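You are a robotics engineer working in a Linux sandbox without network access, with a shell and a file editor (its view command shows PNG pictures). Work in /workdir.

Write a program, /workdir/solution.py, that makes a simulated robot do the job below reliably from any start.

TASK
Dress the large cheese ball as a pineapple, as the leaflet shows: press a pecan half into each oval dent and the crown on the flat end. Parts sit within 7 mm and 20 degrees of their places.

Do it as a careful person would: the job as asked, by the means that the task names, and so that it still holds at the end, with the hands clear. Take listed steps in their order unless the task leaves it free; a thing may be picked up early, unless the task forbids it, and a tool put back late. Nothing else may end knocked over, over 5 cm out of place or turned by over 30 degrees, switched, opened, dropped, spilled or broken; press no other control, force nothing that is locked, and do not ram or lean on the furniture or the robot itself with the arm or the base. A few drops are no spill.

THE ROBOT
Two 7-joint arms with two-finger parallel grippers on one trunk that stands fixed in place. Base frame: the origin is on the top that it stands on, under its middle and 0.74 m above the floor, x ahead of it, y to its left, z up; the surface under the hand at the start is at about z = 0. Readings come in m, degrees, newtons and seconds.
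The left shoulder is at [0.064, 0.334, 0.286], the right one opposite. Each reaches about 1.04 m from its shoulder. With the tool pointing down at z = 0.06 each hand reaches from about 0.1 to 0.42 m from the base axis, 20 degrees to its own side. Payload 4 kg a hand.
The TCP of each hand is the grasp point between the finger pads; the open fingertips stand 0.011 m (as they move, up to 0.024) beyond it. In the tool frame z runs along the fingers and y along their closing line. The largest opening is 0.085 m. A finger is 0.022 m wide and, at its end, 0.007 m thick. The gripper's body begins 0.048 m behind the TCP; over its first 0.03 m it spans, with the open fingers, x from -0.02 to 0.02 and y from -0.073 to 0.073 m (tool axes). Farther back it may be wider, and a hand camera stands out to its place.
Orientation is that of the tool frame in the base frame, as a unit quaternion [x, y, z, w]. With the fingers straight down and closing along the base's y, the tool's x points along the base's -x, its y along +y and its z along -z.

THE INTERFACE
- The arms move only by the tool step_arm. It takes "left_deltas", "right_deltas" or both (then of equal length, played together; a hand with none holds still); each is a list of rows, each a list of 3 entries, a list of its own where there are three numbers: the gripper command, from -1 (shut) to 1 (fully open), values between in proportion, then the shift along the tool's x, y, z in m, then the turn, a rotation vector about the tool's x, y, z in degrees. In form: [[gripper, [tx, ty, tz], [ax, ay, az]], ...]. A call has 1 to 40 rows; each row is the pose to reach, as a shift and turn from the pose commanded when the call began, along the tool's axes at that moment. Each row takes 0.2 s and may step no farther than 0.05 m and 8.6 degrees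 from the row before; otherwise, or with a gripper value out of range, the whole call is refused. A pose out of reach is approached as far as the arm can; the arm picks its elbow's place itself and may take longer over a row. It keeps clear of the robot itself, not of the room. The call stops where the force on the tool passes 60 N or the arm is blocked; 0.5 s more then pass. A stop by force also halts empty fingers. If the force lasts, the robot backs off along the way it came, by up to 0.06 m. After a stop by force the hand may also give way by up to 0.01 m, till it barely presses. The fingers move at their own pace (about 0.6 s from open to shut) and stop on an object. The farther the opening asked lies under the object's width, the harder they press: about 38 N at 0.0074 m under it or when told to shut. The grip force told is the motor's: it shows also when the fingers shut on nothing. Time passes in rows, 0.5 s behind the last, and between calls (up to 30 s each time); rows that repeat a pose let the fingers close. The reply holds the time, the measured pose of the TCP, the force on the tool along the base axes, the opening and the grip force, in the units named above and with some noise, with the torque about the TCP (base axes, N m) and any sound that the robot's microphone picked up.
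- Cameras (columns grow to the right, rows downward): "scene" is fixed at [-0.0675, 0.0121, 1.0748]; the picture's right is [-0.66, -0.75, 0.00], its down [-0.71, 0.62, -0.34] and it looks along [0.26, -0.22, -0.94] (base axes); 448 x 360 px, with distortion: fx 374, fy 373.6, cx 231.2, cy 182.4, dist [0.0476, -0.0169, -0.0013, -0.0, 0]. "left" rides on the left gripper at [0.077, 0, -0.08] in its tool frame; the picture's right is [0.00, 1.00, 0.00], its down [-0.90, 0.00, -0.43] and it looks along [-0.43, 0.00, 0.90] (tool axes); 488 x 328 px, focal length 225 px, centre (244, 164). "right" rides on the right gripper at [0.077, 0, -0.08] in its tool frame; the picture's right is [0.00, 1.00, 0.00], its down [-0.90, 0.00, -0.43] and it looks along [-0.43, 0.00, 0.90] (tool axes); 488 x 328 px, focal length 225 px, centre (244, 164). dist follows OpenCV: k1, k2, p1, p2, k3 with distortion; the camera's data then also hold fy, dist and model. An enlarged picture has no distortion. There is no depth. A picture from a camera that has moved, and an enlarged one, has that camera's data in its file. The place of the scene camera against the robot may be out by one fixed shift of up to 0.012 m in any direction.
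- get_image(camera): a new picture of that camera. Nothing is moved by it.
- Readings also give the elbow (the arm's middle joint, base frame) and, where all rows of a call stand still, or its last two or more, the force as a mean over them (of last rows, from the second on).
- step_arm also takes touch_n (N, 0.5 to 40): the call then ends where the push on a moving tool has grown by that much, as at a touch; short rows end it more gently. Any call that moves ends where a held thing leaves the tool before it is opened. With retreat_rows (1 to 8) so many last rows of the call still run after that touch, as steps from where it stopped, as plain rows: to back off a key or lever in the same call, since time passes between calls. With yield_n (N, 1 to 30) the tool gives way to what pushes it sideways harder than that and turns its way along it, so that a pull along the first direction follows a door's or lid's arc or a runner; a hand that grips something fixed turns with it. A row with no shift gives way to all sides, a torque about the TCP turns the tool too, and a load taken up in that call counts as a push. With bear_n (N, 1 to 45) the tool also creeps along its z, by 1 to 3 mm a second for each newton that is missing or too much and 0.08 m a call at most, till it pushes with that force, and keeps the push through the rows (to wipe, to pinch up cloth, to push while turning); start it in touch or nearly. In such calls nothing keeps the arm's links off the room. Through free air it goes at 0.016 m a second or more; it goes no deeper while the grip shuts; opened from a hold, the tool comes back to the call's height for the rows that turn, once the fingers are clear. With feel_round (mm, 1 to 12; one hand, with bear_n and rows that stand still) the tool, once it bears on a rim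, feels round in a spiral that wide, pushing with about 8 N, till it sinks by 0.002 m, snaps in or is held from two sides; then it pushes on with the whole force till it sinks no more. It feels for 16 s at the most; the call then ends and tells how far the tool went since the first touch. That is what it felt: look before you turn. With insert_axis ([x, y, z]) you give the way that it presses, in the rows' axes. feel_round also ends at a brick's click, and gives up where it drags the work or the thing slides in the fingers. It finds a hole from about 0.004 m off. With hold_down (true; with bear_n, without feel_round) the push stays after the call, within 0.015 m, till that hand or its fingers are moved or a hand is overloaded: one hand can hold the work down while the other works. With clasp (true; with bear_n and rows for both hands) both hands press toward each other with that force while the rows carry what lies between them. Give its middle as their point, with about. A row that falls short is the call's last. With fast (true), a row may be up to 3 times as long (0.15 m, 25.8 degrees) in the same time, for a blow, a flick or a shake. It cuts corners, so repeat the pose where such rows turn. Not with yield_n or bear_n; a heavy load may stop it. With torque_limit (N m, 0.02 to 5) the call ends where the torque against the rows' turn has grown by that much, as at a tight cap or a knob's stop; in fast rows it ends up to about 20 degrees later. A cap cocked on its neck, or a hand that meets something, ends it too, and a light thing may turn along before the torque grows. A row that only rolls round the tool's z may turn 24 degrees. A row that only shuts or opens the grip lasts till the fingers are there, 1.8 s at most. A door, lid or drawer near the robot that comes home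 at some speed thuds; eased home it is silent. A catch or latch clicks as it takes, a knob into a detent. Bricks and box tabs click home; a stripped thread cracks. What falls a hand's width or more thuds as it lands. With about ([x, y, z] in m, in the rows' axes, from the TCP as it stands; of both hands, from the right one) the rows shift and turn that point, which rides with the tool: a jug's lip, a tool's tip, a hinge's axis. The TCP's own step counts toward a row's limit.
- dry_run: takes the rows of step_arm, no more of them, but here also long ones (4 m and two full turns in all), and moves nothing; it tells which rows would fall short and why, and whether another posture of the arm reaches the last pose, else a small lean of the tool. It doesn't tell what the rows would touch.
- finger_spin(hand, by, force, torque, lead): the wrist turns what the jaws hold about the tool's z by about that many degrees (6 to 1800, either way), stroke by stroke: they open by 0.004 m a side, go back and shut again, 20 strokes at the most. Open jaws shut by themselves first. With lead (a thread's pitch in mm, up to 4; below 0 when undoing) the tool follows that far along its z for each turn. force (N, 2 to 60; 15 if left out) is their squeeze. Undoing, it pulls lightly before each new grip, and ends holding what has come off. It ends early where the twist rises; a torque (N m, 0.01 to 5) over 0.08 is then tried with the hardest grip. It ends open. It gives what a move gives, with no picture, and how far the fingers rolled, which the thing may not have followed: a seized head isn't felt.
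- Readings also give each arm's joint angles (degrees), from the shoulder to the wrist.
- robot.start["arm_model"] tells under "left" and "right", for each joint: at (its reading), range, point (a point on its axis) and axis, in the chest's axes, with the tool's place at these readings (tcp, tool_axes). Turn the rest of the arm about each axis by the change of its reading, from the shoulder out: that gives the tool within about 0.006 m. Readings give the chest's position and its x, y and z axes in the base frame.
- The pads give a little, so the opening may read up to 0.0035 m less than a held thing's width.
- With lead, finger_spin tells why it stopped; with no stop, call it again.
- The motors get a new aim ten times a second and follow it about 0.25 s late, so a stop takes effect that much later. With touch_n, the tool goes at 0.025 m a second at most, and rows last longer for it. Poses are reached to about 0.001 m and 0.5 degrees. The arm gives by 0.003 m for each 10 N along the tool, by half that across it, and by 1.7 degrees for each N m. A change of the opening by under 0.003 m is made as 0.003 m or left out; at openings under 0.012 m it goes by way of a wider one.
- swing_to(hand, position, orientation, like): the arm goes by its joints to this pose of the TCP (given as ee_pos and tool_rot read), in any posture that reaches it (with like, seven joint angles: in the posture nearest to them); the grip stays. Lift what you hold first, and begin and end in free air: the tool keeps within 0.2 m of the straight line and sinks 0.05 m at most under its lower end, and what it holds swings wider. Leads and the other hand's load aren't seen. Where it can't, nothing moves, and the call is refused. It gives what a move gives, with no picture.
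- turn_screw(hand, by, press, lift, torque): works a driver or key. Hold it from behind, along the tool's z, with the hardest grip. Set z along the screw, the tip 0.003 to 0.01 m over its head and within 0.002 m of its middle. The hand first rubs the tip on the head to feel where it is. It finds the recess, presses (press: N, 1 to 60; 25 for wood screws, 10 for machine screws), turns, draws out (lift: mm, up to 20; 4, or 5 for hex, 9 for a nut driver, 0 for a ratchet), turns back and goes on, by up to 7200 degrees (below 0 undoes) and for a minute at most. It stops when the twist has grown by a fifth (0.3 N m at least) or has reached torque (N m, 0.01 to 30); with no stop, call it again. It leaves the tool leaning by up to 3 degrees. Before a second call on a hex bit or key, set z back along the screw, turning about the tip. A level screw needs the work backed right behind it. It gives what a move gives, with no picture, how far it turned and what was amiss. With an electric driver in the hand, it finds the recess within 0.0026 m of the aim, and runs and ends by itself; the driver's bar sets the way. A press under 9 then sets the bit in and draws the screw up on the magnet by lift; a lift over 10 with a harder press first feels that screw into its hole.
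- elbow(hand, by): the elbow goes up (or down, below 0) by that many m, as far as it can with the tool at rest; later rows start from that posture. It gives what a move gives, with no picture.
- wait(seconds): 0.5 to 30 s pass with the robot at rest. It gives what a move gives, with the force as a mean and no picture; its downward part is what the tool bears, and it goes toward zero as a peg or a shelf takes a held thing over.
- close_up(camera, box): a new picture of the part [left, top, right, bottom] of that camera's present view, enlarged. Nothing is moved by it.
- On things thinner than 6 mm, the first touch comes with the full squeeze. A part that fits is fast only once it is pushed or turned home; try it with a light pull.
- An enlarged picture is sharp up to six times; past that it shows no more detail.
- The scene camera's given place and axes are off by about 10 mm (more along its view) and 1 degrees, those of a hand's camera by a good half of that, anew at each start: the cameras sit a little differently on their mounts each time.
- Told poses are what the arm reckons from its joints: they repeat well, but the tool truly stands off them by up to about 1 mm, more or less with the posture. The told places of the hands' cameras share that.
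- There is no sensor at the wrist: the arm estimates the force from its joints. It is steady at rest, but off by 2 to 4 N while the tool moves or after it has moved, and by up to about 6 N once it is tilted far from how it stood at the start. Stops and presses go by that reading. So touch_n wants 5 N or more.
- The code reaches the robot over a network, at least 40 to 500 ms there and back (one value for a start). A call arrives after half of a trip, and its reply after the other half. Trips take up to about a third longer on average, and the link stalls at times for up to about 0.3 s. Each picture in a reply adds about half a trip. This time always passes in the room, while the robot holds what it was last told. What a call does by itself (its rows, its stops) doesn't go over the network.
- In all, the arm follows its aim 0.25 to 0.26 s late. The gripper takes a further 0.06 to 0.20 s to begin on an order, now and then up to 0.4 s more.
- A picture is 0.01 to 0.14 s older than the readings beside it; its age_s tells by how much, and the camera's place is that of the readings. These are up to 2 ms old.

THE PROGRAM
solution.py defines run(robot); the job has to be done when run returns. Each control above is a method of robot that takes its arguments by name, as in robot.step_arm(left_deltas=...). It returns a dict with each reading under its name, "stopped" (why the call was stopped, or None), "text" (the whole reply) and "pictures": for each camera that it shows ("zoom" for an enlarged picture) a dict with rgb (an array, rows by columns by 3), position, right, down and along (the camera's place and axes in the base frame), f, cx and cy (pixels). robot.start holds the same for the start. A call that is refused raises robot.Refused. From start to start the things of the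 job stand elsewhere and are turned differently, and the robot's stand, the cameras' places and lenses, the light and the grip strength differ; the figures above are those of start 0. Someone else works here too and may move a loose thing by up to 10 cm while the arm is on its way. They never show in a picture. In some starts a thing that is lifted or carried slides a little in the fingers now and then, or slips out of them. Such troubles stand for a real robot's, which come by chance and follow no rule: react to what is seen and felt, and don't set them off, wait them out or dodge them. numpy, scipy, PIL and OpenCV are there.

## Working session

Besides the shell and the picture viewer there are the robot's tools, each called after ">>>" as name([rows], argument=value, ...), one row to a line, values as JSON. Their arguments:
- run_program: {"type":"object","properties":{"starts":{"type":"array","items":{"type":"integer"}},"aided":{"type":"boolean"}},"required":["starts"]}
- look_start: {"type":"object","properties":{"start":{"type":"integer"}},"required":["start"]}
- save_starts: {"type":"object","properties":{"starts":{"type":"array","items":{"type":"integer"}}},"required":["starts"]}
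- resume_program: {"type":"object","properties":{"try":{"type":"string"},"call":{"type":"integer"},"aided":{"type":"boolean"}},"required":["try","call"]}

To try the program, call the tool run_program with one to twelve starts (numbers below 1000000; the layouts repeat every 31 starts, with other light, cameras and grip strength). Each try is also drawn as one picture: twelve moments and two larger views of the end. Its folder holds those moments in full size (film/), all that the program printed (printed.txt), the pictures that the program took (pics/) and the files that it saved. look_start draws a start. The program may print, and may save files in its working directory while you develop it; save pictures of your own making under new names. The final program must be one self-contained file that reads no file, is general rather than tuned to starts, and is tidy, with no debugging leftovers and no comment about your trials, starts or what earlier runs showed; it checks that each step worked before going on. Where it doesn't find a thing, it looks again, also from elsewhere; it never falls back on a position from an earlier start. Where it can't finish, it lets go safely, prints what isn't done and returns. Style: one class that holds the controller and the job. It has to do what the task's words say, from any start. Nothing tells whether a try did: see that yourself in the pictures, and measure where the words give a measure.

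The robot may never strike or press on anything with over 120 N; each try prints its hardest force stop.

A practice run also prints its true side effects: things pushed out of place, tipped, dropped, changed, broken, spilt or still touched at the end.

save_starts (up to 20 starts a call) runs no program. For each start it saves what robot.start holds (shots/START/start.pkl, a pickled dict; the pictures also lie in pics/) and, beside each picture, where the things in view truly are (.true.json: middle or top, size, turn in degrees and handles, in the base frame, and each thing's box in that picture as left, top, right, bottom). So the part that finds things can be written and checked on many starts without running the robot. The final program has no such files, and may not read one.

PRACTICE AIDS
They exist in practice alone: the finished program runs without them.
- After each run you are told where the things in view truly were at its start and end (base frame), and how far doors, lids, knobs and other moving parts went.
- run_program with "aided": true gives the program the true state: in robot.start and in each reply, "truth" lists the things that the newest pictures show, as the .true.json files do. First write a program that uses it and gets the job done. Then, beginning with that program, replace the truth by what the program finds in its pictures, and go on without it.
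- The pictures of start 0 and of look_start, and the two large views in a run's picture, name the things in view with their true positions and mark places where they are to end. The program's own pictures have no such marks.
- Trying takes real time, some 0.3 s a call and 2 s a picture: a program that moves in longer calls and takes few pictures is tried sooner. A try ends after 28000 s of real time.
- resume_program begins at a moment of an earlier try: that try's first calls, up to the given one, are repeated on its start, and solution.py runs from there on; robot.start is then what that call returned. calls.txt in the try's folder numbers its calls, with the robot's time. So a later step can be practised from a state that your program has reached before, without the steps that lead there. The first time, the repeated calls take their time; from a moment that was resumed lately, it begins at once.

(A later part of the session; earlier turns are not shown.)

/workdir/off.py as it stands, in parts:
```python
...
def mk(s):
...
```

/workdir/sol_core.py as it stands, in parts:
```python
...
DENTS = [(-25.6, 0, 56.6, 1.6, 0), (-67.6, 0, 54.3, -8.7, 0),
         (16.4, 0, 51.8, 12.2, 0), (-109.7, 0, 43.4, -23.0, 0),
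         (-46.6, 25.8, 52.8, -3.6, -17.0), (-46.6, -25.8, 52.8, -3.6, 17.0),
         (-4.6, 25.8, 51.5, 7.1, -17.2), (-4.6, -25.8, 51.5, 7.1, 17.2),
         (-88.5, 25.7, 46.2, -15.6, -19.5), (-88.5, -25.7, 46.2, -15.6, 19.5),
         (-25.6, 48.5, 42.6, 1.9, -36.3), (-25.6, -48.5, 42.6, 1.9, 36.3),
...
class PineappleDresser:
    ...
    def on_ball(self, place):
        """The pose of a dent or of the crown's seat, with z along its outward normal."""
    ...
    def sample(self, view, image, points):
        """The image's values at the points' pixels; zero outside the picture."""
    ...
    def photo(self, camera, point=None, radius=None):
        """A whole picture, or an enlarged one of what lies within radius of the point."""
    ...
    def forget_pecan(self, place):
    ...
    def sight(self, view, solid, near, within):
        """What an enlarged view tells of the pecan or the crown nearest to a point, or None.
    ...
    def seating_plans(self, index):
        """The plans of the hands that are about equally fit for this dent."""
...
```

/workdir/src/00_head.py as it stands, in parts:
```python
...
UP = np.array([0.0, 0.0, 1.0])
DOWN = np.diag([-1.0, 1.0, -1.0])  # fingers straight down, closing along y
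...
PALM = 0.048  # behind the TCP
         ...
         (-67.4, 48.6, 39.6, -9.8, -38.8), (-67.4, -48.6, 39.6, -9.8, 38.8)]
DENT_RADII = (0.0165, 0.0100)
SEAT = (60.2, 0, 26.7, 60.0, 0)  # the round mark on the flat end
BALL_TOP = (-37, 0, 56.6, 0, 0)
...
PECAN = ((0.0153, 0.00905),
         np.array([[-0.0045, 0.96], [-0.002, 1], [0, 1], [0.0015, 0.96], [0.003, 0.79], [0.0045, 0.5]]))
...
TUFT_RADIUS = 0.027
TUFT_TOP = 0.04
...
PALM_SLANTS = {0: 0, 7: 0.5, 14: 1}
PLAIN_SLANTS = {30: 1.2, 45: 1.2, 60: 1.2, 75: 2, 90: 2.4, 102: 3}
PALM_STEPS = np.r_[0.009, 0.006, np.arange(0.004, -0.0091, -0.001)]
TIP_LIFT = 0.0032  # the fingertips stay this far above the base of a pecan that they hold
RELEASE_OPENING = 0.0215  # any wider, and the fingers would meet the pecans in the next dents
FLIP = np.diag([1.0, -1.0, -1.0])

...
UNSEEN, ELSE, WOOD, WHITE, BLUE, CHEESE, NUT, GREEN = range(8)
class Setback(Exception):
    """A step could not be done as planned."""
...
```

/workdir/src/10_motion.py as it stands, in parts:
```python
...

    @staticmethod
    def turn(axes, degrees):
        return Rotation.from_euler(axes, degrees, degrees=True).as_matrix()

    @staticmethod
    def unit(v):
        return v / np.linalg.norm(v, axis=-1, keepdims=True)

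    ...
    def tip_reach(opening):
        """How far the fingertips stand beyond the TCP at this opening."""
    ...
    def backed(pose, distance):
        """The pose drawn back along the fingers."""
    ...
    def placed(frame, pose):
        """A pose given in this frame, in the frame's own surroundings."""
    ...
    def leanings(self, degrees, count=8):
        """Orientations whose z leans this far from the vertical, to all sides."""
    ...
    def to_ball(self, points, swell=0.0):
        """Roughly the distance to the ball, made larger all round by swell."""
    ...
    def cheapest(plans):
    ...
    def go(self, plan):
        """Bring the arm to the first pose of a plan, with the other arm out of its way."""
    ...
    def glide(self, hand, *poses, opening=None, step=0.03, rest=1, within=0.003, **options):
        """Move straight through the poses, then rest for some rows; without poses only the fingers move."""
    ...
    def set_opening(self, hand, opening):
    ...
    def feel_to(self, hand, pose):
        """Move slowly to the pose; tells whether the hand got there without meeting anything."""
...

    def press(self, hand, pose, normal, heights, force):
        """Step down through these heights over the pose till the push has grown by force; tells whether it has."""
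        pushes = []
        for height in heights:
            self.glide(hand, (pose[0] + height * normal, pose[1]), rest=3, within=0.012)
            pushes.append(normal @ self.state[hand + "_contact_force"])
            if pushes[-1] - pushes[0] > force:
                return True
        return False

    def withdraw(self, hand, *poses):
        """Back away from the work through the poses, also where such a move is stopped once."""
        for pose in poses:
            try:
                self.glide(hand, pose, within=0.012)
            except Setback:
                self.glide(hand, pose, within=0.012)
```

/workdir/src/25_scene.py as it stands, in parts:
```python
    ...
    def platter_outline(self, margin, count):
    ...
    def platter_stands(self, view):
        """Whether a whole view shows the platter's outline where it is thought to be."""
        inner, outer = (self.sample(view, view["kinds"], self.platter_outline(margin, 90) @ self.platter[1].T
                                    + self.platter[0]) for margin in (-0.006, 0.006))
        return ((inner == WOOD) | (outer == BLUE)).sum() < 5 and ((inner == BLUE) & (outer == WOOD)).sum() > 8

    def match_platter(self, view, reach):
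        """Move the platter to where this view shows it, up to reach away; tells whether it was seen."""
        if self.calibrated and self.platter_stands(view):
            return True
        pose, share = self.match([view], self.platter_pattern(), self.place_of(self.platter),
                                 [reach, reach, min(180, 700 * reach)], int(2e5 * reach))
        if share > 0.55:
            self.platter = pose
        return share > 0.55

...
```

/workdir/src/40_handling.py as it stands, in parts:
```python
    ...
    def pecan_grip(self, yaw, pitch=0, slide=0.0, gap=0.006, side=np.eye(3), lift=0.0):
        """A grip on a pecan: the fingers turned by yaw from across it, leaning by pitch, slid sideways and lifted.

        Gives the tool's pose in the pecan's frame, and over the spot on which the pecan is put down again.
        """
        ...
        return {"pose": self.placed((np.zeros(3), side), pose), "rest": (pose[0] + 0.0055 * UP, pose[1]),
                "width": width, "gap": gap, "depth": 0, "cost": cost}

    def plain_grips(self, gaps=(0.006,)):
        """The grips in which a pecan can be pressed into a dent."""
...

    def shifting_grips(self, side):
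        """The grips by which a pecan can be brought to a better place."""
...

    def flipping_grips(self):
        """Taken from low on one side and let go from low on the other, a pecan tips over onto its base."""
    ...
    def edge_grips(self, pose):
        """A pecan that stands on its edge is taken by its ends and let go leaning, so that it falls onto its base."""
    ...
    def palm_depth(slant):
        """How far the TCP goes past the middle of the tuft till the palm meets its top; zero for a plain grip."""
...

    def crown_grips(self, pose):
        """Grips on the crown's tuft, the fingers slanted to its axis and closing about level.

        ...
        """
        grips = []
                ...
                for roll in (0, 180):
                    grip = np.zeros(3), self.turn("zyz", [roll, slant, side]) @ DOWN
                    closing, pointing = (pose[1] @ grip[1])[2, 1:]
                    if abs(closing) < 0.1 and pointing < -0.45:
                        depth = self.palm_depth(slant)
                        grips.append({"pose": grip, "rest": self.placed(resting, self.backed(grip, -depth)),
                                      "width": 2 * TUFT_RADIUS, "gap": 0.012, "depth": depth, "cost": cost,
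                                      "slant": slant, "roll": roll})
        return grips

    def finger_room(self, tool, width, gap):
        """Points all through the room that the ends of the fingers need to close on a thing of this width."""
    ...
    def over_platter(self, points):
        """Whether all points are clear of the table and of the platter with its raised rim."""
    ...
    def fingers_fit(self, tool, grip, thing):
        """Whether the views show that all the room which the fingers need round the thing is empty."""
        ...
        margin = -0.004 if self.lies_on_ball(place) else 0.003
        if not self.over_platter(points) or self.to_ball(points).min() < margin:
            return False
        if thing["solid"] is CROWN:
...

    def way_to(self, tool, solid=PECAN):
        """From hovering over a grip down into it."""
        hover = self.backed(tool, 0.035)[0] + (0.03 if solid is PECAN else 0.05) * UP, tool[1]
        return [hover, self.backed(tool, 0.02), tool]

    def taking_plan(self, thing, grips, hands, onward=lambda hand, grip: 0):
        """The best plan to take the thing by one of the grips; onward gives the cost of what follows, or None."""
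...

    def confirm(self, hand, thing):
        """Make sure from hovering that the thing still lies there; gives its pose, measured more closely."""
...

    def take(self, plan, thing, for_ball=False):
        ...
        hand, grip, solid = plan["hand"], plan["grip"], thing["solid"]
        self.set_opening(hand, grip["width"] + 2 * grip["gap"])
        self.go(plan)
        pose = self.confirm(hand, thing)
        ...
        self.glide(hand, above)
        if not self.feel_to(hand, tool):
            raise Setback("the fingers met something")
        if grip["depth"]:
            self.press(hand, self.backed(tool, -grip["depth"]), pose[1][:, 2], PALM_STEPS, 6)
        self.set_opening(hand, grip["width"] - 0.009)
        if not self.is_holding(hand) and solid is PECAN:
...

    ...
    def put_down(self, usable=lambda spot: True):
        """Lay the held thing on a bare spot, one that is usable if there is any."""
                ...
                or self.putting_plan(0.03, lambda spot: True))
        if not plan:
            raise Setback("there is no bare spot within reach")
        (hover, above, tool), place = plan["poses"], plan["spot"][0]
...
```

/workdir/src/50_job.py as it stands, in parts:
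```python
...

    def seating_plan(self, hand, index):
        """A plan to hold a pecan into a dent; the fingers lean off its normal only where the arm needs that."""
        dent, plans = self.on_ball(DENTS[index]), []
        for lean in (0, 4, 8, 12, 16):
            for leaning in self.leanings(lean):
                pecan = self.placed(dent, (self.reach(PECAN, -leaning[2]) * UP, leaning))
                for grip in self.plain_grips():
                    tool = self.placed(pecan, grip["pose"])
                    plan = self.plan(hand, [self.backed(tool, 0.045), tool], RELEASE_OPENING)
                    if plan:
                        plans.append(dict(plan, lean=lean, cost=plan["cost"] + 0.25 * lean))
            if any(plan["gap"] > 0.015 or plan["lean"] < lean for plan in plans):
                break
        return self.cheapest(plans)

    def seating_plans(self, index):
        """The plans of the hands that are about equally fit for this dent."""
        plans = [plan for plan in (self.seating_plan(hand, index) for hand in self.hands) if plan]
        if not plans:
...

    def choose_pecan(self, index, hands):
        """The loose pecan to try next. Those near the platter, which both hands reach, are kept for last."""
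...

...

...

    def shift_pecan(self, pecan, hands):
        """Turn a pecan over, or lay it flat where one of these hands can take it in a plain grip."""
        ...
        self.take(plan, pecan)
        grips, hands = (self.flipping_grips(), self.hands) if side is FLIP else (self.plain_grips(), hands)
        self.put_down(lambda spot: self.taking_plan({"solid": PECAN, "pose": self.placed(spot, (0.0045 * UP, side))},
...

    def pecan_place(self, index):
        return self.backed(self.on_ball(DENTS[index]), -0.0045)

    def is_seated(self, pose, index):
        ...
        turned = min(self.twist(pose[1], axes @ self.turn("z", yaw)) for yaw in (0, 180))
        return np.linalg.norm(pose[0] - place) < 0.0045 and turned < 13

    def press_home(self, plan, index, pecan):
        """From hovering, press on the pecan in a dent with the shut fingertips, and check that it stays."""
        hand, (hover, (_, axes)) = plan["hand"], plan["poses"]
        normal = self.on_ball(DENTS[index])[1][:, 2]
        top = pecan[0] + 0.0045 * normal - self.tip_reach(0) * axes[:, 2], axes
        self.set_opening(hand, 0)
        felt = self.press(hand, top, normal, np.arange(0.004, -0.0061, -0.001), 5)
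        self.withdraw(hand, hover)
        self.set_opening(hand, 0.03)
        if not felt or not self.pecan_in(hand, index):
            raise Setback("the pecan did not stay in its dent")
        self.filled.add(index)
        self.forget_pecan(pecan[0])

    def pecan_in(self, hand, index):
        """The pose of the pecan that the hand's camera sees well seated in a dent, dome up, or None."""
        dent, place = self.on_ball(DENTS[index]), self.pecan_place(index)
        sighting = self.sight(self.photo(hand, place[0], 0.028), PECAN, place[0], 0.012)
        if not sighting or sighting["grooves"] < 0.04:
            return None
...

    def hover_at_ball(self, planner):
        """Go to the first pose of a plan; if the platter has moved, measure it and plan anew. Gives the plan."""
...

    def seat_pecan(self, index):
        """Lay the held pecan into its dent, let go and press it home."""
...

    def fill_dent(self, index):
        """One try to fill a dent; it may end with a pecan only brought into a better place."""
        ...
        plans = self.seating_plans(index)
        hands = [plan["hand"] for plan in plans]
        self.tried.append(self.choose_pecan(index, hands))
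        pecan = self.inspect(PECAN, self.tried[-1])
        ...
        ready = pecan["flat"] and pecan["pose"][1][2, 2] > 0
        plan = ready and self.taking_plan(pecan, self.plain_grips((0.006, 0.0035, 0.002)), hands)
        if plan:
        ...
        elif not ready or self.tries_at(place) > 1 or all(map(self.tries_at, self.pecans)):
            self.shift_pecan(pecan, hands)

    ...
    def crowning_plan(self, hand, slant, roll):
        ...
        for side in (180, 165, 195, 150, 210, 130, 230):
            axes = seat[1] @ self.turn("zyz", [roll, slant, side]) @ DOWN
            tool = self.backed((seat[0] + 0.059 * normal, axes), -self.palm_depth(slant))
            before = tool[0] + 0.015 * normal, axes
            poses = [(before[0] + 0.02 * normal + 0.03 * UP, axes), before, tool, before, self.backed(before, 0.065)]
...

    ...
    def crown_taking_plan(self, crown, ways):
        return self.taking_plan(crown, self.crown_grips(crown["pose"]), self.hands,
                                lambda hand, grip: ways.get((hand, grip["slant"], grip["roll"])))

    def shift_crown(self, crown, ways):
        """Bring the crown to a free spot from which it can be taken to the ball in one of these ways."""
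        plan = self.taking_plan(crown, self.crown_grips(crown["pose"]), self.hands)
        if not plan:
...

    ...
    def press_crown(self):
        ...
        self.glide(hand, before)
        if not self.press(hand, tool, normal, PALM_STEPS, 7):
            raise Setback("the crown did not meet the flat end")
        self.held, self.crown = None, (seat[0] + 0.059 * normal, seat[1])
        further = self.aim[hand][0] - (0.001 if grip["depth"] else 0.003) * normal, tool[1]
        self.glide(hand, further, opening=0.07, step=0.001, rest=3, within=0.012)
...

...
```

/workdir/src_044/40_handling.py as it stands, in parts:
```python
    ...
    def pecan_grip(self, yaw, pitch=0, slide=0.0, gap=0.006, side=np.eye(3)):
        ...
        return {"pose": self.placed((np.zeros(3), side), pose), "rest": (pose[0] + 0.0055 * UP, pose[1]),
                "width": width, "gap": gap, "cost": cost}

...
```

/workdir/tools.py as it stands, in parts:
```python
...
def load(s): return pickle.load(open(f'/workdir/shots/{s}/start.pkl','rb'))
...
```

View /workdir/v/a.png

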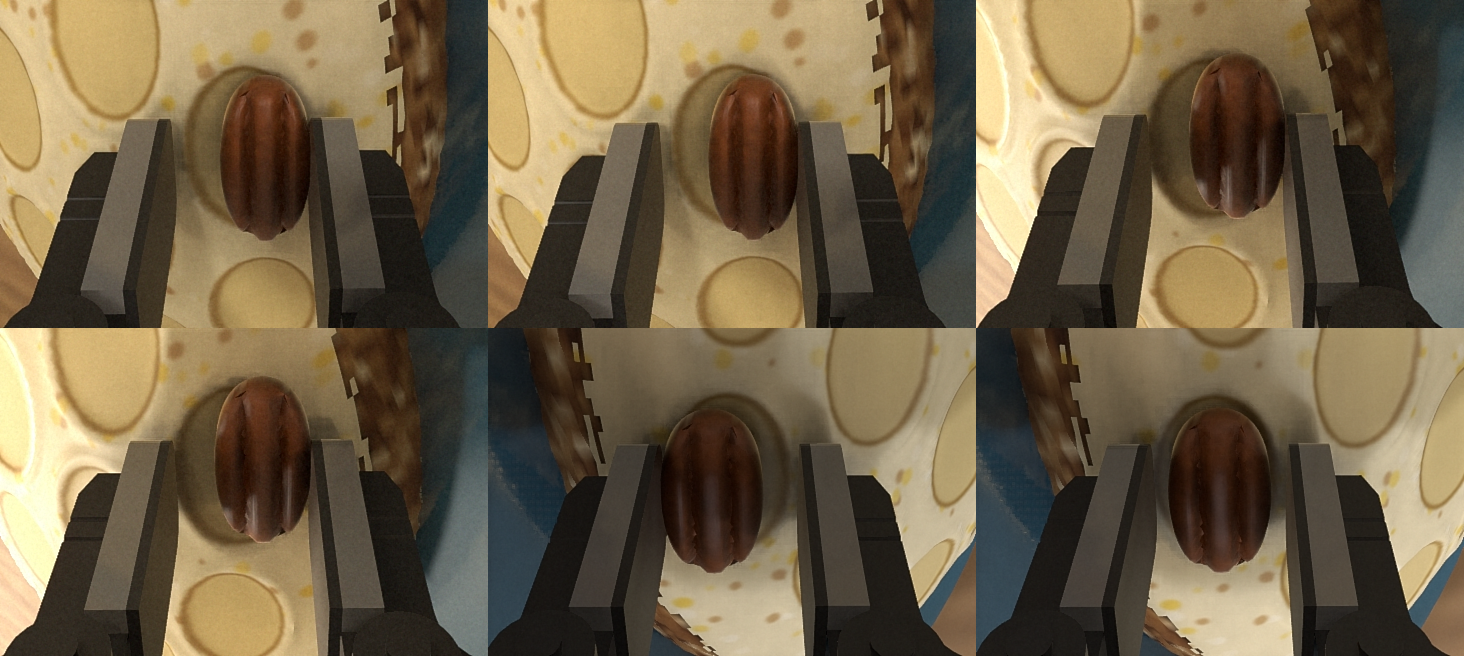

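```bash
cd /workdir
cat > t3.py <<'EOF'
from off import *
import sys
Ls=pickle.load(open('v/L.pkl','rb'))
for s in range(int(sys.argv[1]),31,2):
    d=mk(s); d.leaflet,d.platter=Ls[s]; out=[]
    for i in range(4,14):
        try: P=d.seating_plans(i)
        except Setback: out.append('%d:NONE'%i); continue
        p=min(P,key=lambda p:p['lean'])
        if p['lean'] or p['gap']<.012:
            z=-p['poses'][1][1][:,2]@d.on_ball(DENTS[i])[1]
            out.append('%d:%s x%.0f y%.0f g%.0f'%(i,p['hand'][0],np.degrees(z[0]),np.degrees(z[1]),1e3*p['gap']))
    print(s,' | '.join(out),flush=True)
EOF
(python3 t3.py 0 > v/o0.txt & python3 t3.py 1 > v/o1.txt; wait); sort -n v/o0.txt v/o1.txt
```

```text
0 
1 12:l x-3 y-3 g18
2 10:r x-0 y-4 g14 | 12:l x-0 y-8 g19
3 13:l x3 y3 g27
4 11:l x0 y8 g22 | 13:l x-3 y3 g22
5 7:l x-3 y3 g9 | 9:r x3 y3 g26 | 11:r x-8 y-0 g15
6 
7 10:r x-0 y-4 g20 | 12:l x-0 y-4 g14
8 
9 12:l x-3 y-3 g20 | 13:l x3 y3 g27
10 10:l x-0 y-8 g15 | 11:l x-0 y4 g33 | 12:l x-0 y-8 g9
11 10:r x-0 y-4 g16 | 12:l x-0 y-4 g12
12 12:r x-0 y-8 g23
13 
14 10:r x-0 y-4 g13 | 12:r x-0 y-4 g12
15 
16 
17 
18 
19 12:l x-3 y-3 g16
20 
21 10:r x-0 y-8 g20 | 12:l x-0 y-12 g17
22 12:r x-0 y-4 g25
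23 
24 12:r x-0 y-8 g22
25 
26 8:r x-0 y-0 g11 | 11:l x-0 y4 g39 | 13:l x0 y4 g21
27 10:r x-0 y-4 g21 | 12:r x-0 y-8 g17
28 12:l x3 y-3 g23
29 13:l x4 y-0 g28
30 12:l x-3 y-3 g22
```

```bash
cd /workdir; cp -r src src_051; python3 - <<'EOF'
def sub(p,*pairs):
    s=open(p).read()
    for a,b in pairs:
        if isinstance(a,tuple):
            i=s.index(a[0]); j=s.index(a[1],i); s=s[:i]+b+s[j:]
        else:
            assert s.count(a)==1,(p,a,s.count(a)); s=s.replace(a,b)
    open(p,'w').write(s)
open('ed.py','w').write('''def sub(p,*pairs):
    s=open(p).read()
    for a,b in pairs:
        if isinstance(a,tuple):
            i=s.index(a[0]); j=s.index(a[1],i); s=s[:i]+b+s[j:]
        else:
            assert s.count(a)==1,(p,a,s.count(a)); s=s.replace(a,b)
    open(p,'w').write(s)
''')
sub('src/00_head.py',
('RELEASE_OPENING = 0.0215  # any wider, and the fingers would meet the pecans in the next dents\n',
 'PECAN_STEPS = np.r_[0.007, 0.005, 0.0035, np.arange(0.0022, -0.004, -0.0007)]\n'
 'SPLAY = 0.002  # the fingertips stand about this much wider than the opening reads\n'),
('DENT_RADII = (0.0165, 0.0100)\n','STEEP = range(10, 14)  # a pecan slides out of these dents unless it sticks\nDENT_RADII = (0.0165, 0.0100)\n'))
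sub('src/10_motion.py',
(('    def press(self, hand, pose, normal, heights, force):','    def withdraw('),
'''    def press(self, hand, pose, normal, heights, force, lag=0.006):
        """Step down through these heights over the pose till the push has grown by force or the hand lags behind.

        Tells whether that happened. Well above the pose it takes a clearer push, since the reading wanders.
        """
        pushes = []
        for height in heights:
            self.glide(hand, (pose[0] + height * normal, pose[1]), rest=3, within=0.012)
            pushes.append(normal @ self.state[hand + "_contact_force"])
            if (pushes[-1] - np.median(pushes[:3]) > force + 1500 * max(0, height - 0.0015)
                    or (self.pose(hand)[0] - self.aim[hand][0]) @ normal > lag):
                return True
        return False

'''))
sub('src/25_scene.py',
(('        inner, outer = (self.sample(view, view["kinds"], self.platter_outline(margin, 90)','    def match_platter'),
'''        inner, outer, foot = (self.sample(view, view["kinds"], (self.platter_outline(margin, 90) * [1, 1, height])
                                          @ self.platter[1].T + self.platter[0])
                              for margin, height in ((-0.006, 1), (0.006, 1), (0.006, 0)))
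        amiss = (inner == WOOD) | (outer == BLUE) & (foot == BLUE)
        return amiss.sum() < 5 and ((inner == BLUE) & ((outer == WOOD) | (foot == WOOD))).sum() > 8

'''))
sub('src/40_handling.py',
(('    def plain_grips(self, gaps','    def shifting_grips'),
'''    def plain_grips(self, leaning, gaps=(0.006,)):
        """The grips in which a pecan can be pressed into a dent, with the fingers turned about their ends by leaning."""
        ends, grips = (TIP_LIFT - 0.0045) * UP, []
        raised = ends + np.abs(leaning[2, :2]) @ [0.0055, 0.0045] * UP
        for yaw, gap in product((0, 180), gaps):
            grip = self.pecan_grip(0, gap=gap)
            tcp, axes = self.placed((raised, self.turn("z", yaw) @ leaning), (grip["pose"][0] - ends, grip["pose"][1]))
            grips.append(dict(grip, pose=(tcp, axes), rest=(tcp + 0.0055 * UP, axes), leaning=leaning))
        return grips

'''),
(('    def taking_plan(self, thing, grips','    def confirm('),
'''    def taking_plan(self, thing, grips):
        """The best plan to take the thing by one of the grips; a grip may name its hand and what it costs later on."""
        plans = []
        for grip in sorted(grips, key=lambda grip: grip["cost"]):
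            if plans and grip["cost"] > plans[0]["grip"]["cost"] + 1.1:
                break
            tool = self.placed(thing["pose"], grip["pose"])
            if "views" in thing and not self.fingers_fit(tool, grip, thing):
                continue
            for hand in [grip["hand"]] if "hand" in grip else self.hands:
                plan = self.plan(hand, self.way_to(tool, thing["solid"]), grip["width"] + 2 * grip["gap"])
                if plan:
                    cost = plan["cost"] + 2 * grip["cost"] + grip.get("later", 0) + 1.5 * (hand != self.active)
                    plans.append(dict(plan, grip=grip, cost=cost))
        return self.cheapest(plans)

'''),
('''        self.set_opening(hand, grip["width"] + 2 * grip["gap"])
        self.go(plan)''','''        self.set_opening(hand, grip["width"] + 2 * grip["gap"] - SPLAY)
        self.go(plan)'''),
('''        if not self.over_platter(points) or self.to_ball(points).min() < margin:
            return False''','''        closed = self.finger_room(tool, grip["width"], 0)
        if not self.over_platter(np.r_[points, closed]) or self.to_ball(points).min() < margin:
            return False'''),
('''                    grip = np.zeros(3), self.turn("zyz", [roll, slant, side]) @ DOWN
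                    closing, pointing = (pose[1] @ grip[1])[2, 1:]
                    if abs(closing) < 0.1 and pointing < -0.45:
                        depth = self.palm_depth(slant)
                        grips.append({"pose": grip, "rest": self.placed(resting, self.backed(grip, -depth)),
                                      "width": 2 * TUFT_RADIUS, "gap": 0.012, "depth": depth, "cost": cost,
                                      "slant": slant, "roll": roll})
''','''                    axes = self.turn("zyz", [roll, slant, side]) @ DOWN
                    closing, pointing = (pose[1] @ axes)[2, 1:]
                    if abs(closing) < 0.1 and pointing < -0.45:
                        grip = self.crown_grip(slant, axes)
                        grips.append({"pose": grip, "rest": self.placed(resting, grip), "width": 2 * TUFT_RADIUS,
                                      "gap": 0.012, "cost": cost, "slant": slant, "roll": roll})
'''),
(('    @staticmethod\n    def palm_depth(slant):','    def crown_grips'),
'''    @staticmethod
    def crown_grip(slant, axes):
        """The tool's pose in the crown's frame: the palm on top of the tuft, or the fingertips just past its middle."""
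        top = np.hypot(TUFT_RADIUS * np.sin(np.radians(slant)), TUFT_TOP * np.cos(np.radians(slant)))
        return (PALM - top if slant in PALM_SLANTS else -0.007) * axes[:, 2], axes

'''),
('"width": width, "gap": gap, "depth": 0, "cost": cost}','"width": width, "gap": gap, "cost": cost}'),
('''        if not self.feel_to(hand, tool):
            raise Setback("the fingers met something")
        if grip["depth"]:
            self.press(hand, self.backed(tool, -grip["depth"]), pose[1][:, 2], PALM_STEPS, 6)
''','''        by_palm = grip.get("slant") in PALM_SLANTS
        if not self.feel_to(hand, self.backed(tool, 0.009 * by_palm)):
            raise Setback("the fingers met something")
        if by_palm:
            self.press(hand, tool, pose[1][:, 2], CROWN_STEPS, 6)
'''),
('''        hover = self.backed(tool, 0.035)[0] + (0.03 if solid is PECAN else 0.05) * UP, tool[1]
        return [hover, self.backed(tool, 0.02), tool]''','''        size = 1 if solid is PECAN else 1.4
        return [(self.backed(tool, 0.035 * size)[0] + 0.03 * size * UP, tool[1]), self.backed(tool, 0.02 * size), tool]'''))
sub('src/00_head.py',('PALM_STEPS =','CROWN_STEPS ='))
sub('src/50_job.py',
(('    def seating_plan(self, hand, index):','    def seating_plans'),
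'''    def seating_plan(self, hand, index):
        """A plan to hold a pecan into a dent; the fingers lean off its normal only where the arm needs that."""
        place, axes = self.pecan_place(index)
        if index in STEEP:  # a little downhill, so that the upper finger keeps off the next row
            place = place - np.copysign(0.0015, axes[2, 1]) * axes[:, 1]
        plans = []
        for lean in (0,) if self.held else (0, 4, 8, 12, 16):
            for leaning in [self.held["grip"]["leaning"]] if self.held else self.leanings(lean):
                for grip in self.plain_grips(leaning):
                    tool = self.placed((place, axes), grip["pose"])
                    plan = self.plan(hand, [self.backed(tool, 0.045), tool], 0.022)
                    if plan:
                        plans.append(dict(plan, lean=lean, leaning=leaning, cost=plan["cost"] + 0.25 * lean))
            if any(plan["gap"] > 0.015 or plan["lean"] < lean for plan in plans):
                break
        return self.cheapest(plans)

'''),
('''    def choose_pecan(self, index, hands):''','''    def seating_grips(self, plans, gaps=(0.006,)):
        return [dict(grip, hand=plan["hand"]) for plan in plans for grip in self.plain_grips(plan["leaning"], gaps)]

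    def choose_pecan(self, index, hands):'''),
(('    def shift_pecan(self, pecan, hands):','        if not plan:\n            if self.to_crown'),
'''    def shift_pecan(self, pecan, plans):
        """Turn a pecan over, or lay it flat where it can be taken for one of these seating plans."""
        pose = pecan["pose"]
        upside_down = pose[1][2, 2] < 0
        if abs(pose[1][2, 1]) > 0.85:
            plan = self.taking_plan(pecan, self.edge_grips(pose))
        else:
            plan = upside_down and pecan["flat"] and self.taking_plan(pecan, self.flipping_grips())
        side = FLIP if upside_down and not plan else np.eye(3)
        plan = plan or self.taking_plan(pecan, self.shifting_grips(side))
'''),
(('        grips, hands = (self.flipping_grips(), self.hands) if side is FLIP','    def pecan_place'),
'''        grips = self.flipping_grips() if side is FLIP else self.seating_grips(plans)
        self.put_down(lambda spot: self.taking_plan({"solid": PECAN, "pose": self.placed(spot, (0.0045 * UP, side))},
                                                    grips))

'''),
('< 0.0045 and turned < 13','< 0.0052 and turned < 13'),
(('    def press_home(self','    def pecan_in'),
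'''    def press_home(self, plan, index, pecan):
        """From hovering, press on the pecan in a dent with the shut fingertips, and check that it stays.

        One that stays in a steep dent sticks already.
        """
        hand, (hover, (_, axes)) = plan["hand"], plan["poses"]
        if index not in STEEP:
            normal = self.on_ball(DENTS[index])[1][:, 2]
            top = pecan[0] + 0.0045 * normal - self.tip_reach(0) * axes[:, 2], axes
            self.set_opening(hand, 0)
            felt = self.press(hand, top, normal, np.arange(0.005, -0.0061, -0.001), 5, 0.0035)
            self.withdraw(hand, hover)
            self.set_opening(hand, 0.03)
            if not felt or not self.pecan_in(hand, index):
                raise Setback("the pecan did not stay in its dent")
        self.filled.add(index)
        self.forget_pecan(pecan[0])

'''),
(('    def seat_pecan(self, index):','    def fill_dent('),
'''    def pecan_between_fingers(self, hand, index):
        """Where the pecan at a dent shows, in the dent's frame."""
        place, axes = self.pecan_place(index)
        sighting = self.sight(self.photo(hand, place, 0.028), PECAN, place, 0.012)
        if not sighting:
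            raise Setback("no pecan shows between the fingers")
        eye, ray = (sighting["eye"] - place) @ axes, sighting["ray"] @ axes
        return eye - ray * eye[2] / ray[2]

    def lay_in(self, hand, index, tool, force):
        """Press the held pecan into its dent and open the fingers a little; tells whether it stays there.

        If it does not stick it slides onto the lower finger; then it is gripped again.
        """
        axes, held = self.on_ball(DENTS[index])[1], self.held
        self.press(hand, tool, axes[:, 2], PECAN_STEPS, force, 0.0008 + 0.0003 * force)
        touching, before = self.pose(hand)[0], self.pecan_between_fingers(hand, index)
        self.held = None
        self.glide(hand, opening=self.state[hand + "_grip_width"] + 0.004, rest=8, within=0.012)
        along, across, _ = self.pecan_between_fingers(hand, index) - before
        if abs(across) < 0.0009 and abs(along) < 0.002:
            return True
        self.glide(hand, (touching + along * axes[:, 0] - 0.0003 * axes[:, 2], tool[1]), rest=2, within=0.012)
        self.set_opening(hand, 0.009)
        self.held = held
        self.glide(hand, (tool[0] + PECAN_STEPS[0] * axes[:, 2], tool[1]), step=0.003, rest=0, within=0.012)
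        return False

    def seat_pecan(self, index):
        """Lay the held pecan into its dent, let go and press it home."""
        hand = self.held["hand"]
        plan = self.hover_at_ball(lambda: self.seating_plan(hand, index))
        hover, tool = plan["poses"]
        if not any(self.lay_in(hand, index, tool, force) for force in (2.5, 2.5, 2, 3.5) * 2):
            raise Setback("the pecan does not stick")
        self.glide(hand, self.backed(self.aim[hand], 0.009), step=0.003, rest=0, within=0.012)
        self.withdraw(hand, hover)
        pecan = self.pecan_in(hand, index)
        if not pecan:
            raise Setback("the pecan does not lie well in its dent")
        self.press_home(plan, index, pecan)

'''),
('''        hands = [plan["hand"] for plan in plans]
        self.tried.append(self.choose_pecan(index, hands))''','''        self.tried.append(self.choose_pecan(index, [plan["hand"] for plan in plans]))'''),
('self.taking_plan(pecan, self.plain_grips((0.006, 0.0035, 0.002)), hands)','self.taking_plan(pecan, self.seating_grips(plans, (0.006, 0.0035, 0.002)))'),
('            self.shift_pecan(pecan, hands)','            self.shift_pecan(pecan, plans)'),
('''            axes = seat[1] @ self.turn("zyz", [roll, slant, side]) @ DOWN
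            tool = self.backed((seat[0] + 0.059 * normal, axes), -self.palm_depth(slant))
''','''            grip = self.crown_grip(slant, self.turn("zyz", [roll, slant, side]) @ DOWN)
            tool = _, axes = self.placed(self.backed(seat, -0.059), grip)
'''),
(('        return self.taking_plan(crown, self.crown_grips(crown["pose"]), self.hands,','    def shift_crown'),
'''        return self.taking_plan(crown, [dict(grip, hand=hand, later=ways[hand, slant, roll])
                                        for grip in self.crown_grips(crown["pose"]) for hand, slant, roll in ways
                                        if (slant, roll) == (grip["slant"], grip["roll"])])

'''),
('self.taking_plan(crown, self.crown_grips(crown["pose"]), self.hands)','self.taking_plan(crown, self.crown_grips(crown["pose"]))'),
('''        if not self.press(hand, tool, normal, PALM_STEPS, 7):''','''        by_palm = grip["slant"] in PALM_SLANTS
        if not self.press(hand, tool, normal, CROWN_STEPS, 6 if by_palm else 3.5):'''),
('(0.001 if grip["depth"] else 0.003)','(0.001 if by_palm else 0.002)'),
)
EOF
sed -n '/    def recover/,$p' src/50_job.py | head -14; grep -n "RELEASE_OPENING\|PALM_STEPS\|palm_depth\|\"depth\"" src/*.py; cat dev7.py | head -70; grep -h "RES" runs/050*/log.txt runs/050*/printed.txt | cut -c1-130 | head -70
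```

```text
    def recover(self):
        """After a setback: get clear of the work and, if the hand was at the platter, look that over."""
        hand = self.active
        pose = self.aim[hand] = self.pose(hand)
        if self.to_low_things(self.backed(pose, -0.02)[0]) < 0.025:
            if not self.held and self.is_holding(hand):
                self.set_opening(hand, min(self.state[hand + "_grip_width"] + 0.007, FULL_OPENING))
            self.withdraw(hand, *self.way_to(pose)[1::-1])
        if self.calibrated and self.to_platter_rim(pose[0]) < 0.04 and self.has_time():
            self.locate_platter()

    def attempt(self, step, *arguments):
        """Run a step; after a setback, make ready for the next one."""
        for action in (lambda: step(*arguments), self.recover, self.recover, self.recover):
def deep(sl): return .048-np.hypot(.027*np.sin(np.radians(sl)),.04*np.cos(np.radians(sl)))
def run(robot):
    so=sys.stdout; sys.stdout=open('log.txt','w')
    d=X(robot); d.keep=False; rng=np.random.default_rng(int(robot.start['left_ee_pos'][0]*1e4)); res=[]
    try:
        d.get_bearings(); d.calibrate(); on=False; bad=0; count=0
        while d.state['t']<1000 and bad<8:
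          try:
            if not on:
                plan,grip=d.fetch(); h=plan['hand']; seat=d.on_ball(SEAT); n=seat[1][:,2]; tool=seat[0]+.0605*n,plan['poses'][2][1]
                d.glide(h,(tool[0]+.012*n,tool[1])); pos,tilt=d.tru(h); bad=0; z0=.012-(pos[2]-48.5)/1e3
                z,F,lag=d.steps(h,tool,seat,z0+np.r_[.004,np.arange(.002,-.0061,-.001)],7); at=d.tru(h)
                d.glide(h,(tool[0]+(z-.003)*n,tool[1]),opening=.07,step=.001,rest=1,within=.015)
                d.held=None; t=d.tru(h); on=t[0] is not None and abs(t[1]-at[1])<3 and np.abs(t[0]-at[0]).max()<3
                d.crown=(tool[0],seat[1]); d.withdraw(h,d.backed(tool,.07)); d.say('plain',on); count=0
                continue
            seat=d.on_ball(SEAT); n=seat[1][:,2]
            if count%3==0:
                d.glide(h,(d.aim[h][0]+.03*n*(count>0)-.04*(count>0)*d.aim[h][1][:,2],d.aim[h][1]),opening=.078)
                for slant in rng.permutation([0,15,30,45,60]):
                    new=d.cheapest(d.crowning_plan(h,dict(slant=slant,roll=r)) for r in (0,180))
                    far=new and d.plan(h,[d.backed(new['poses'][2],.075)],.078)
                    if far: break
                if not far:
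                    keep,d.crown=d.crown,None
                    for slant in rng.permutation([0,15,30,45,60]):
                        new=d.cheapest(d.crowning_plan(h,dict(slant=slant,roll=r)) for r in (0,180))
                        far=new and d.plan(h,[d.backed(new['poses'][2],.075)],.078)
                        if far: break
                    d.crown=keep
                d.go(far); R=new['poses'][2][1]
            count+=1
            pos,tilt=d.tru(h)
            off=seat[1]@np.r_[pos[:2],0]/1e3
            tool=seat[0]+off+.0595*n+deep(slant)*R[:,2],R
            d.glide(h,(tool[0]+.008*n,R)); z,F,lag=d.steps(h,tool,seat,np.r_[.005,np.arange(.003,-.0081,-.001)],2.5)
            d.set_opening(h,.045); d.held={'hand':h,'grip':grip,'solid':CROWN}; d.crown=None; d.log(h,'regrip')
            tool=d.pose(h)[0],R
            d.glide(h,(tool[0]+.012*n,R)); pos,tilt=d.tru(h)
            tool=tool[0]-seat[1]@np.r_[pos[:2]+rng.normal(0,1,2),0]/1e3,R
            force=rng.choice([4,7]); mode=rng.choice(['plain','more'])
            d.glide(h,(tool[0]+.007*n,R))
            z,F,lag=d.steps(h,tool,seat,np.r_[.004,np.arange(.002,-.0081,-.001)],force); at=d.tru(h)
            d.set_opening(h,.07); d.held=None; mid=d.tru(h); d.log(h,'opened')
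            if mode=='more': d.glide(h,(tool[0]+(z-.001)*n,R),rest=2,within=.015)
            d.glide(h,(tool[0]+.01*n,R),step=.003,within=.015)
            t=d.tru(h); on=t[0] is not None and abs(t[1]-60)<6 and np.abs(t[0]-at[0]).max()<5
            d.say('TRIAL slant',slant,'force',force,mode,'ok',int(on),'F',F.round(1),'lag %.1f'%(1e3*lag),'at',*at,'then',*t,'mid',*mid); res.append(int(on))
            d.crown=(seat[0]+.06*n,seat[1])
            if not on: d.withdraw(h,d.backed(tool,.08))
          except Setback as e:
            print('Setback',e); on=False; bad+=1
            try: d.recover()
            except Setback as e: print('Setback in recover',e)
            if d.crown is None or bad>2: d.crown=None; d.forget_table(); d.attempt(d.find_crown)
    except Exception: traceback.print_exc(file=sys.stdout); traceback.print_exc(file=so)
    sys.stdout.flush(); sys.stdout=so; print(res)
```

```bash
cd /workdir && ls && wc -l src/*.py && cat mk.sh && cat dev_log.py && cat dev_base.py && cat dev5.py
```

```text
M0.npy
base.py
crownfit.py
dev1.py
dev2.py
dev3.py
dev4.py
dev5.py
dev6.py
dev7.py
dev8.py
dev_base.py
dev_exp.py
dev_log.py
dev_x.py
ed.py
hist.py
mk.sh
mkinsp.py
off.py
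pics
plot_layouts.py
reach.py
recon.py
recon2.py
runs
shots
sol_core.py
solution.py
src
src_044
src_051
start0
t.py
t2.py
t3.py
tools.py
tri.py
v
   99 src/00_head.py
   27 src/05_init.py
  493 src/10_motion.py
  122 src/20_views.py
  202 src/25_scene.py
   85 src/28_table.py
  173 src/30_pecans.py
  206 src/40_handling.py
  363 src/50_job.py
    4 src/90_run.py
 1774 total
#!/bin/bash
cd /workdir; cat src/[0-8]*.py > sol_core.py; cat sol_core.py dev_base.py dev_log.py $1 > solution.py; python3 -c "import ast;ast.parse(open('solution.py').read())"
def tp(t):
    return t and (t['centre'],t['yaw'],t['tilt'])
class D(Dev):
    def say(s,*a): print('[%d c%d p%d]'%(s.state['t'],s.robot.calls,s.robot.n),*a,flush=True)
    def fit_rims(s,traced,hands=()):
        m=super().fit_rims(traced,hands); s.say('fit',[len(r[0]) for v,r in traced],round(m,2),s.place_of(s.platter),*[(h,(s.mount_error[h][:3]*1e3).round(1),np.degrees(s.mount_error[h][3:]).round(2)) for h in hands], tp(s.near(s.platter[0],'large cheese ball'))); return m
    def inspect(s,solid,near):
        s.say('inspect','pecan' if solid is PECAN else 'crown',near.round(3),'hints',len(s.pecans))
        t=super().inspect(solid,near); p,R=t['pose']
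        s.say('   ->',p.round(4),'yaw %.0f tilt %.0f'%(s.heading(R[:,0 if solid is PECAN else 2]),s.angle(R[:,2],UP)),'flat',t['flat'],'mis %.2f'%t['misfit'],np.round([x['grooves'] for x in t['sightings']],3),'true',tp(s.near(p,'pecan half' if solid is PECAN else 'pineapple crown')))
        return t
    def look_further(s,d=.36):
        r=super().look_further(d); s.say('look_further',r,len(s.pecans)); return r
    def take(s,plan,thing,for_ball=False):
        g=plan['grip']; R=plan['poses'][-1][1]
        s.say('take',plan['hand'],'cost %.1f gap %.4f w %.4f tilt %.0f'%(g['cost'],g['gap'],g['width'],s.angle(-R[:,2],UP)),'clear %.3f'%plan['gap'],g.get('slant',''))
        super().take(plan,thing,for_ball); s.log(plan['hand'],'    lifted')
    def put_down(s,*a):
        s.say('put_down'); super().put_down(*a); s.say('   at',s.aim[s.active][0])
    def press(s,hand,pose,normal,heights,force):
        pushes=[]; out=[]; r=False
        for height in heights:
            s.glide(hand,(pose[0]+height*normal,pose[1]),rest=3,within=.012)
            pushes.append(normal@s.state[hand+'_contact_force']); out.append('%.1f:%.1f'%(1e3*(s.pose(hand)[0]-pose[0])@normal,pushes[-1]-pushes[0]))
            if pushes[-1]-pushes[0]>force: r=True; break
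        s.say('   press',hand,r,'lean %.0f'%s.angle(-pose[1][:,2],normal),'F0 %.1f'%pushes[0],' '.join(out)); return r
    def fit_solid(s,solid,sightings,first,floor=None,flat=False):
        r=super().fit_solid(solid,sightings,first,floor,flat); s.lastfit=r,sightings; return r
    def pecan_in(s,hand,index):
        s.lastfit=None; r=super().pecan_in(hand,index); c,R=s.backed(s.on_ball(DENTS[index]),-.0045); msg=''
        if s.lastfit:
            (p,A),m=s.lastfit[0]; msg='err %s yaw %.0f mis %.2f gr %.3f'%(((p-c)@R*1e3).round(1),s.heading(R.T@A[:,0]),m,s.lastfit[1][0]['grooves'])
        t=s.near(c); b=s.near(c,'large cheese ball')
        if t and b:
            keep=s.platter; s.platter=(np.r_[b['centre'][:2],0],s.turn('z',b['yaw'])); c2,R2=s.backed(s.on_ball(DENTS[index]),-.0045); s.platter=keep
            msg+=' TRUE err %s yaw %.0f tilt %.0f'%(((t['centre']-c2)@R2*1e3).round(0),(t['yaw']-s.heading(R2[:,0])+90)%180-90,t['tilt']-s.angle(R2[:,2],UP))
        s.say('   in',index,bool(r),msg); return r
    def match_platter(s,view,reach):
        b=s.place_of(s.platter); r=super().match_platter(view,reach); d=s.place_of(s.platter)-b
        s.say('   match',r,(d*[1e3,1e3,1]).round(1)); return r
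    def fill_dent(s,i): s.say('=== dent',i); super().fill_dent(i)
    def park(s,h,w=None): s.say('park',h); super().park(h,w)
    def crown_error(s):
        r=super().crown_error(); c=s.near(s.platter[0],'pineapple crown'); b=s.near(s.platter[0],'large cheese ball'); m=''
        if c and b:
            keep=s.platter; s.platter=(np.r_[b['centre'][:2],0],s.turn('z',b['yaw'])); seat=s.on_ball(SEAT); s.platter=keep
            m=((c['centre']-seat[0])@seat[1]*1e3).round(0),c['tilt']
        s.say('   crown error %.1f'%(1e3*r),'TRUE',m); return r
    def locate_platter(s): s.say('locate_platter'); super().locate_platter()
    def firm_up(s,i): s.say('=== firm',i); super().firm_up(i)
    def put_on_crown(s,i): s.say('=== crown',i); super().put_on_crown(i)
    def route(s,h,g):
        t=time.process_time(); r=super().route(h,g); t=time.process_time()-t
        if r is None or t>3: s.say('   route',h,r and len(r),'%.1fs'%t,np.degrees(s.joints(h)).round(),np.degrees(g).round())
        return r
    def attempt(s,step,*a):
        def f(*a):
            try: return step(*a)
            except ValueError: traceback.print_exc(file=sys.stdout); raise
        super().attempt(f,*a)
    def final(s):
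        T={}
        for cam in ('scene',):
            s.robot.get_image(camera=cam)
        tr=s.robot.truth
        if not tr: return ''
        b=s.near(s.platter[0],'large cheese ball')
        if not b: return 'ball hidden'
        s.platter=(np.r_[b['centre'][:2],0],s.turn('z',b['yaw'])); out=[]
        for i in range(14):
            c,R=s.pecan_place(i); t=s.near(c)
            out.append('%.0f/%.0f'%(1e3*np.linalg.norm(t['centre']-c),abs((t['yaw']-s.heading(R[:,0])+90)%180-90)) if t else '-')
        c=s.near(s.platter[0],'pineapple crown'); seat=s.on_ball(SEAT)
        return ' '.join(out)+' crown '+(str((((c['centre']-seat[0])@seat[1]*1e3).round(0),c['tilt'])) if c else '-')
    def recover(s): s.log(s.active,'recover'); super().recover()

import pickle, sys, time, traceback
np.set_printoptions(suppress=True,precision=4,linewidth=160)
class Spy:
    def __init__(s,r): s.r=r; s.start=r.start; s.Refused=r.Refused; s.n=0; s.truth=r.start.get('truth'); s.pic=None; s.calls=0
    def __getattr__(s,k):
        def f(**a):
            o=getattr(s.r,k)(**a); s.calls+=1
            if o.get('pictures'):
                s.truth=o.get('truth'); s.pic=list(o['pictures'].values())[0]; s.n+=1
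            if 'sound' in o['text'].lower() or 'thud' in o['text'].lower(): print('   SOUND',[l for l in o['text'].split('\n') if 'sound' in l.lower() or 'thud' in l.lower()])
            return o
        return f
class Dev(PineappleDresser):
    keep=True
    def __init__(s,robot): super().__init__(Spy(robot))
    def photo(s,camera,point=None,radius=None):
        v=super().photo(camera,point,radius); v['n']=s.robot.n; v['truth']=s.robot.truth
        if s.keep:
            p=dict(s.robot.pic); p['rgb']=cv2.imencode('.png',p['rgb'])[1]
            pickle.dump(dict(pic=p,camera=camera,point=point,radius=radius,truth=s.robot.truth,mount=dict(s.mount_error),platter=s.platter,leaflet=s.leaflet,filled=set(s.filled),wood=dict(s.wood),state={k:v for k,v in s.state.items() if k not in('pictures','truth','text','arm_model')},call=s.robot.calls),open('v%03d.pkl'%s.robot.n,'wb'))
        return v
    def swing(s,h,pose,q):
        q0=s.joints(h)
        try: super().swing(h,pose,q)
        finally:
            dq=np.degrees(s.joints(h)-q)
            if np.abs(dq).max()>15: print('  SWING DEVIATES call',s.robot.calls,h,'from',np.degrees(q0).round(1),'like',np.degrees(q).round(1),'got',np.degrees(s.joints(h)).round(1),pose[0])
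    def log(s,h,tag=''):
        o=s.state; p,R=s.pose(h)
        print(tag,'dev',((s.aim[h][0]-p)@R*1e3).round(1),'F',(np.array(o[h+'_contact_force'])@R).round(1),'w',o[h+'_grip_width'],'gf',o[h+'_grip_force'],o['stopped'] or '')
    def near(s,p,name='pecan half'):
        T=[t for t in s.robot.truth or [] if t['name']==name]
        if not T: return None
        return min(T,key=lambda t:np.linalg.norm(np.array(t['centre'])-p))
def run(robot):
    so=sys.stdout; sys.stdout=open('log.txt','w'); t0=time.time(); d=D(robot); d.deadline=2600
    try: d.dress()
    except Exception: traceback.print_exc(file=sys.stdout); traceback.print_exc(file=so)
    d.say('end real',time.time()-t0,'cpu',time.process_time()); f=d.final(); d.say('FINAL',f); sys.stdout.close(); sys.stdout=so
    print('filled',len(d.filled),'crowned',d.crowned,'setbacks',open('log.txt').read().count('Setback'),f)
```

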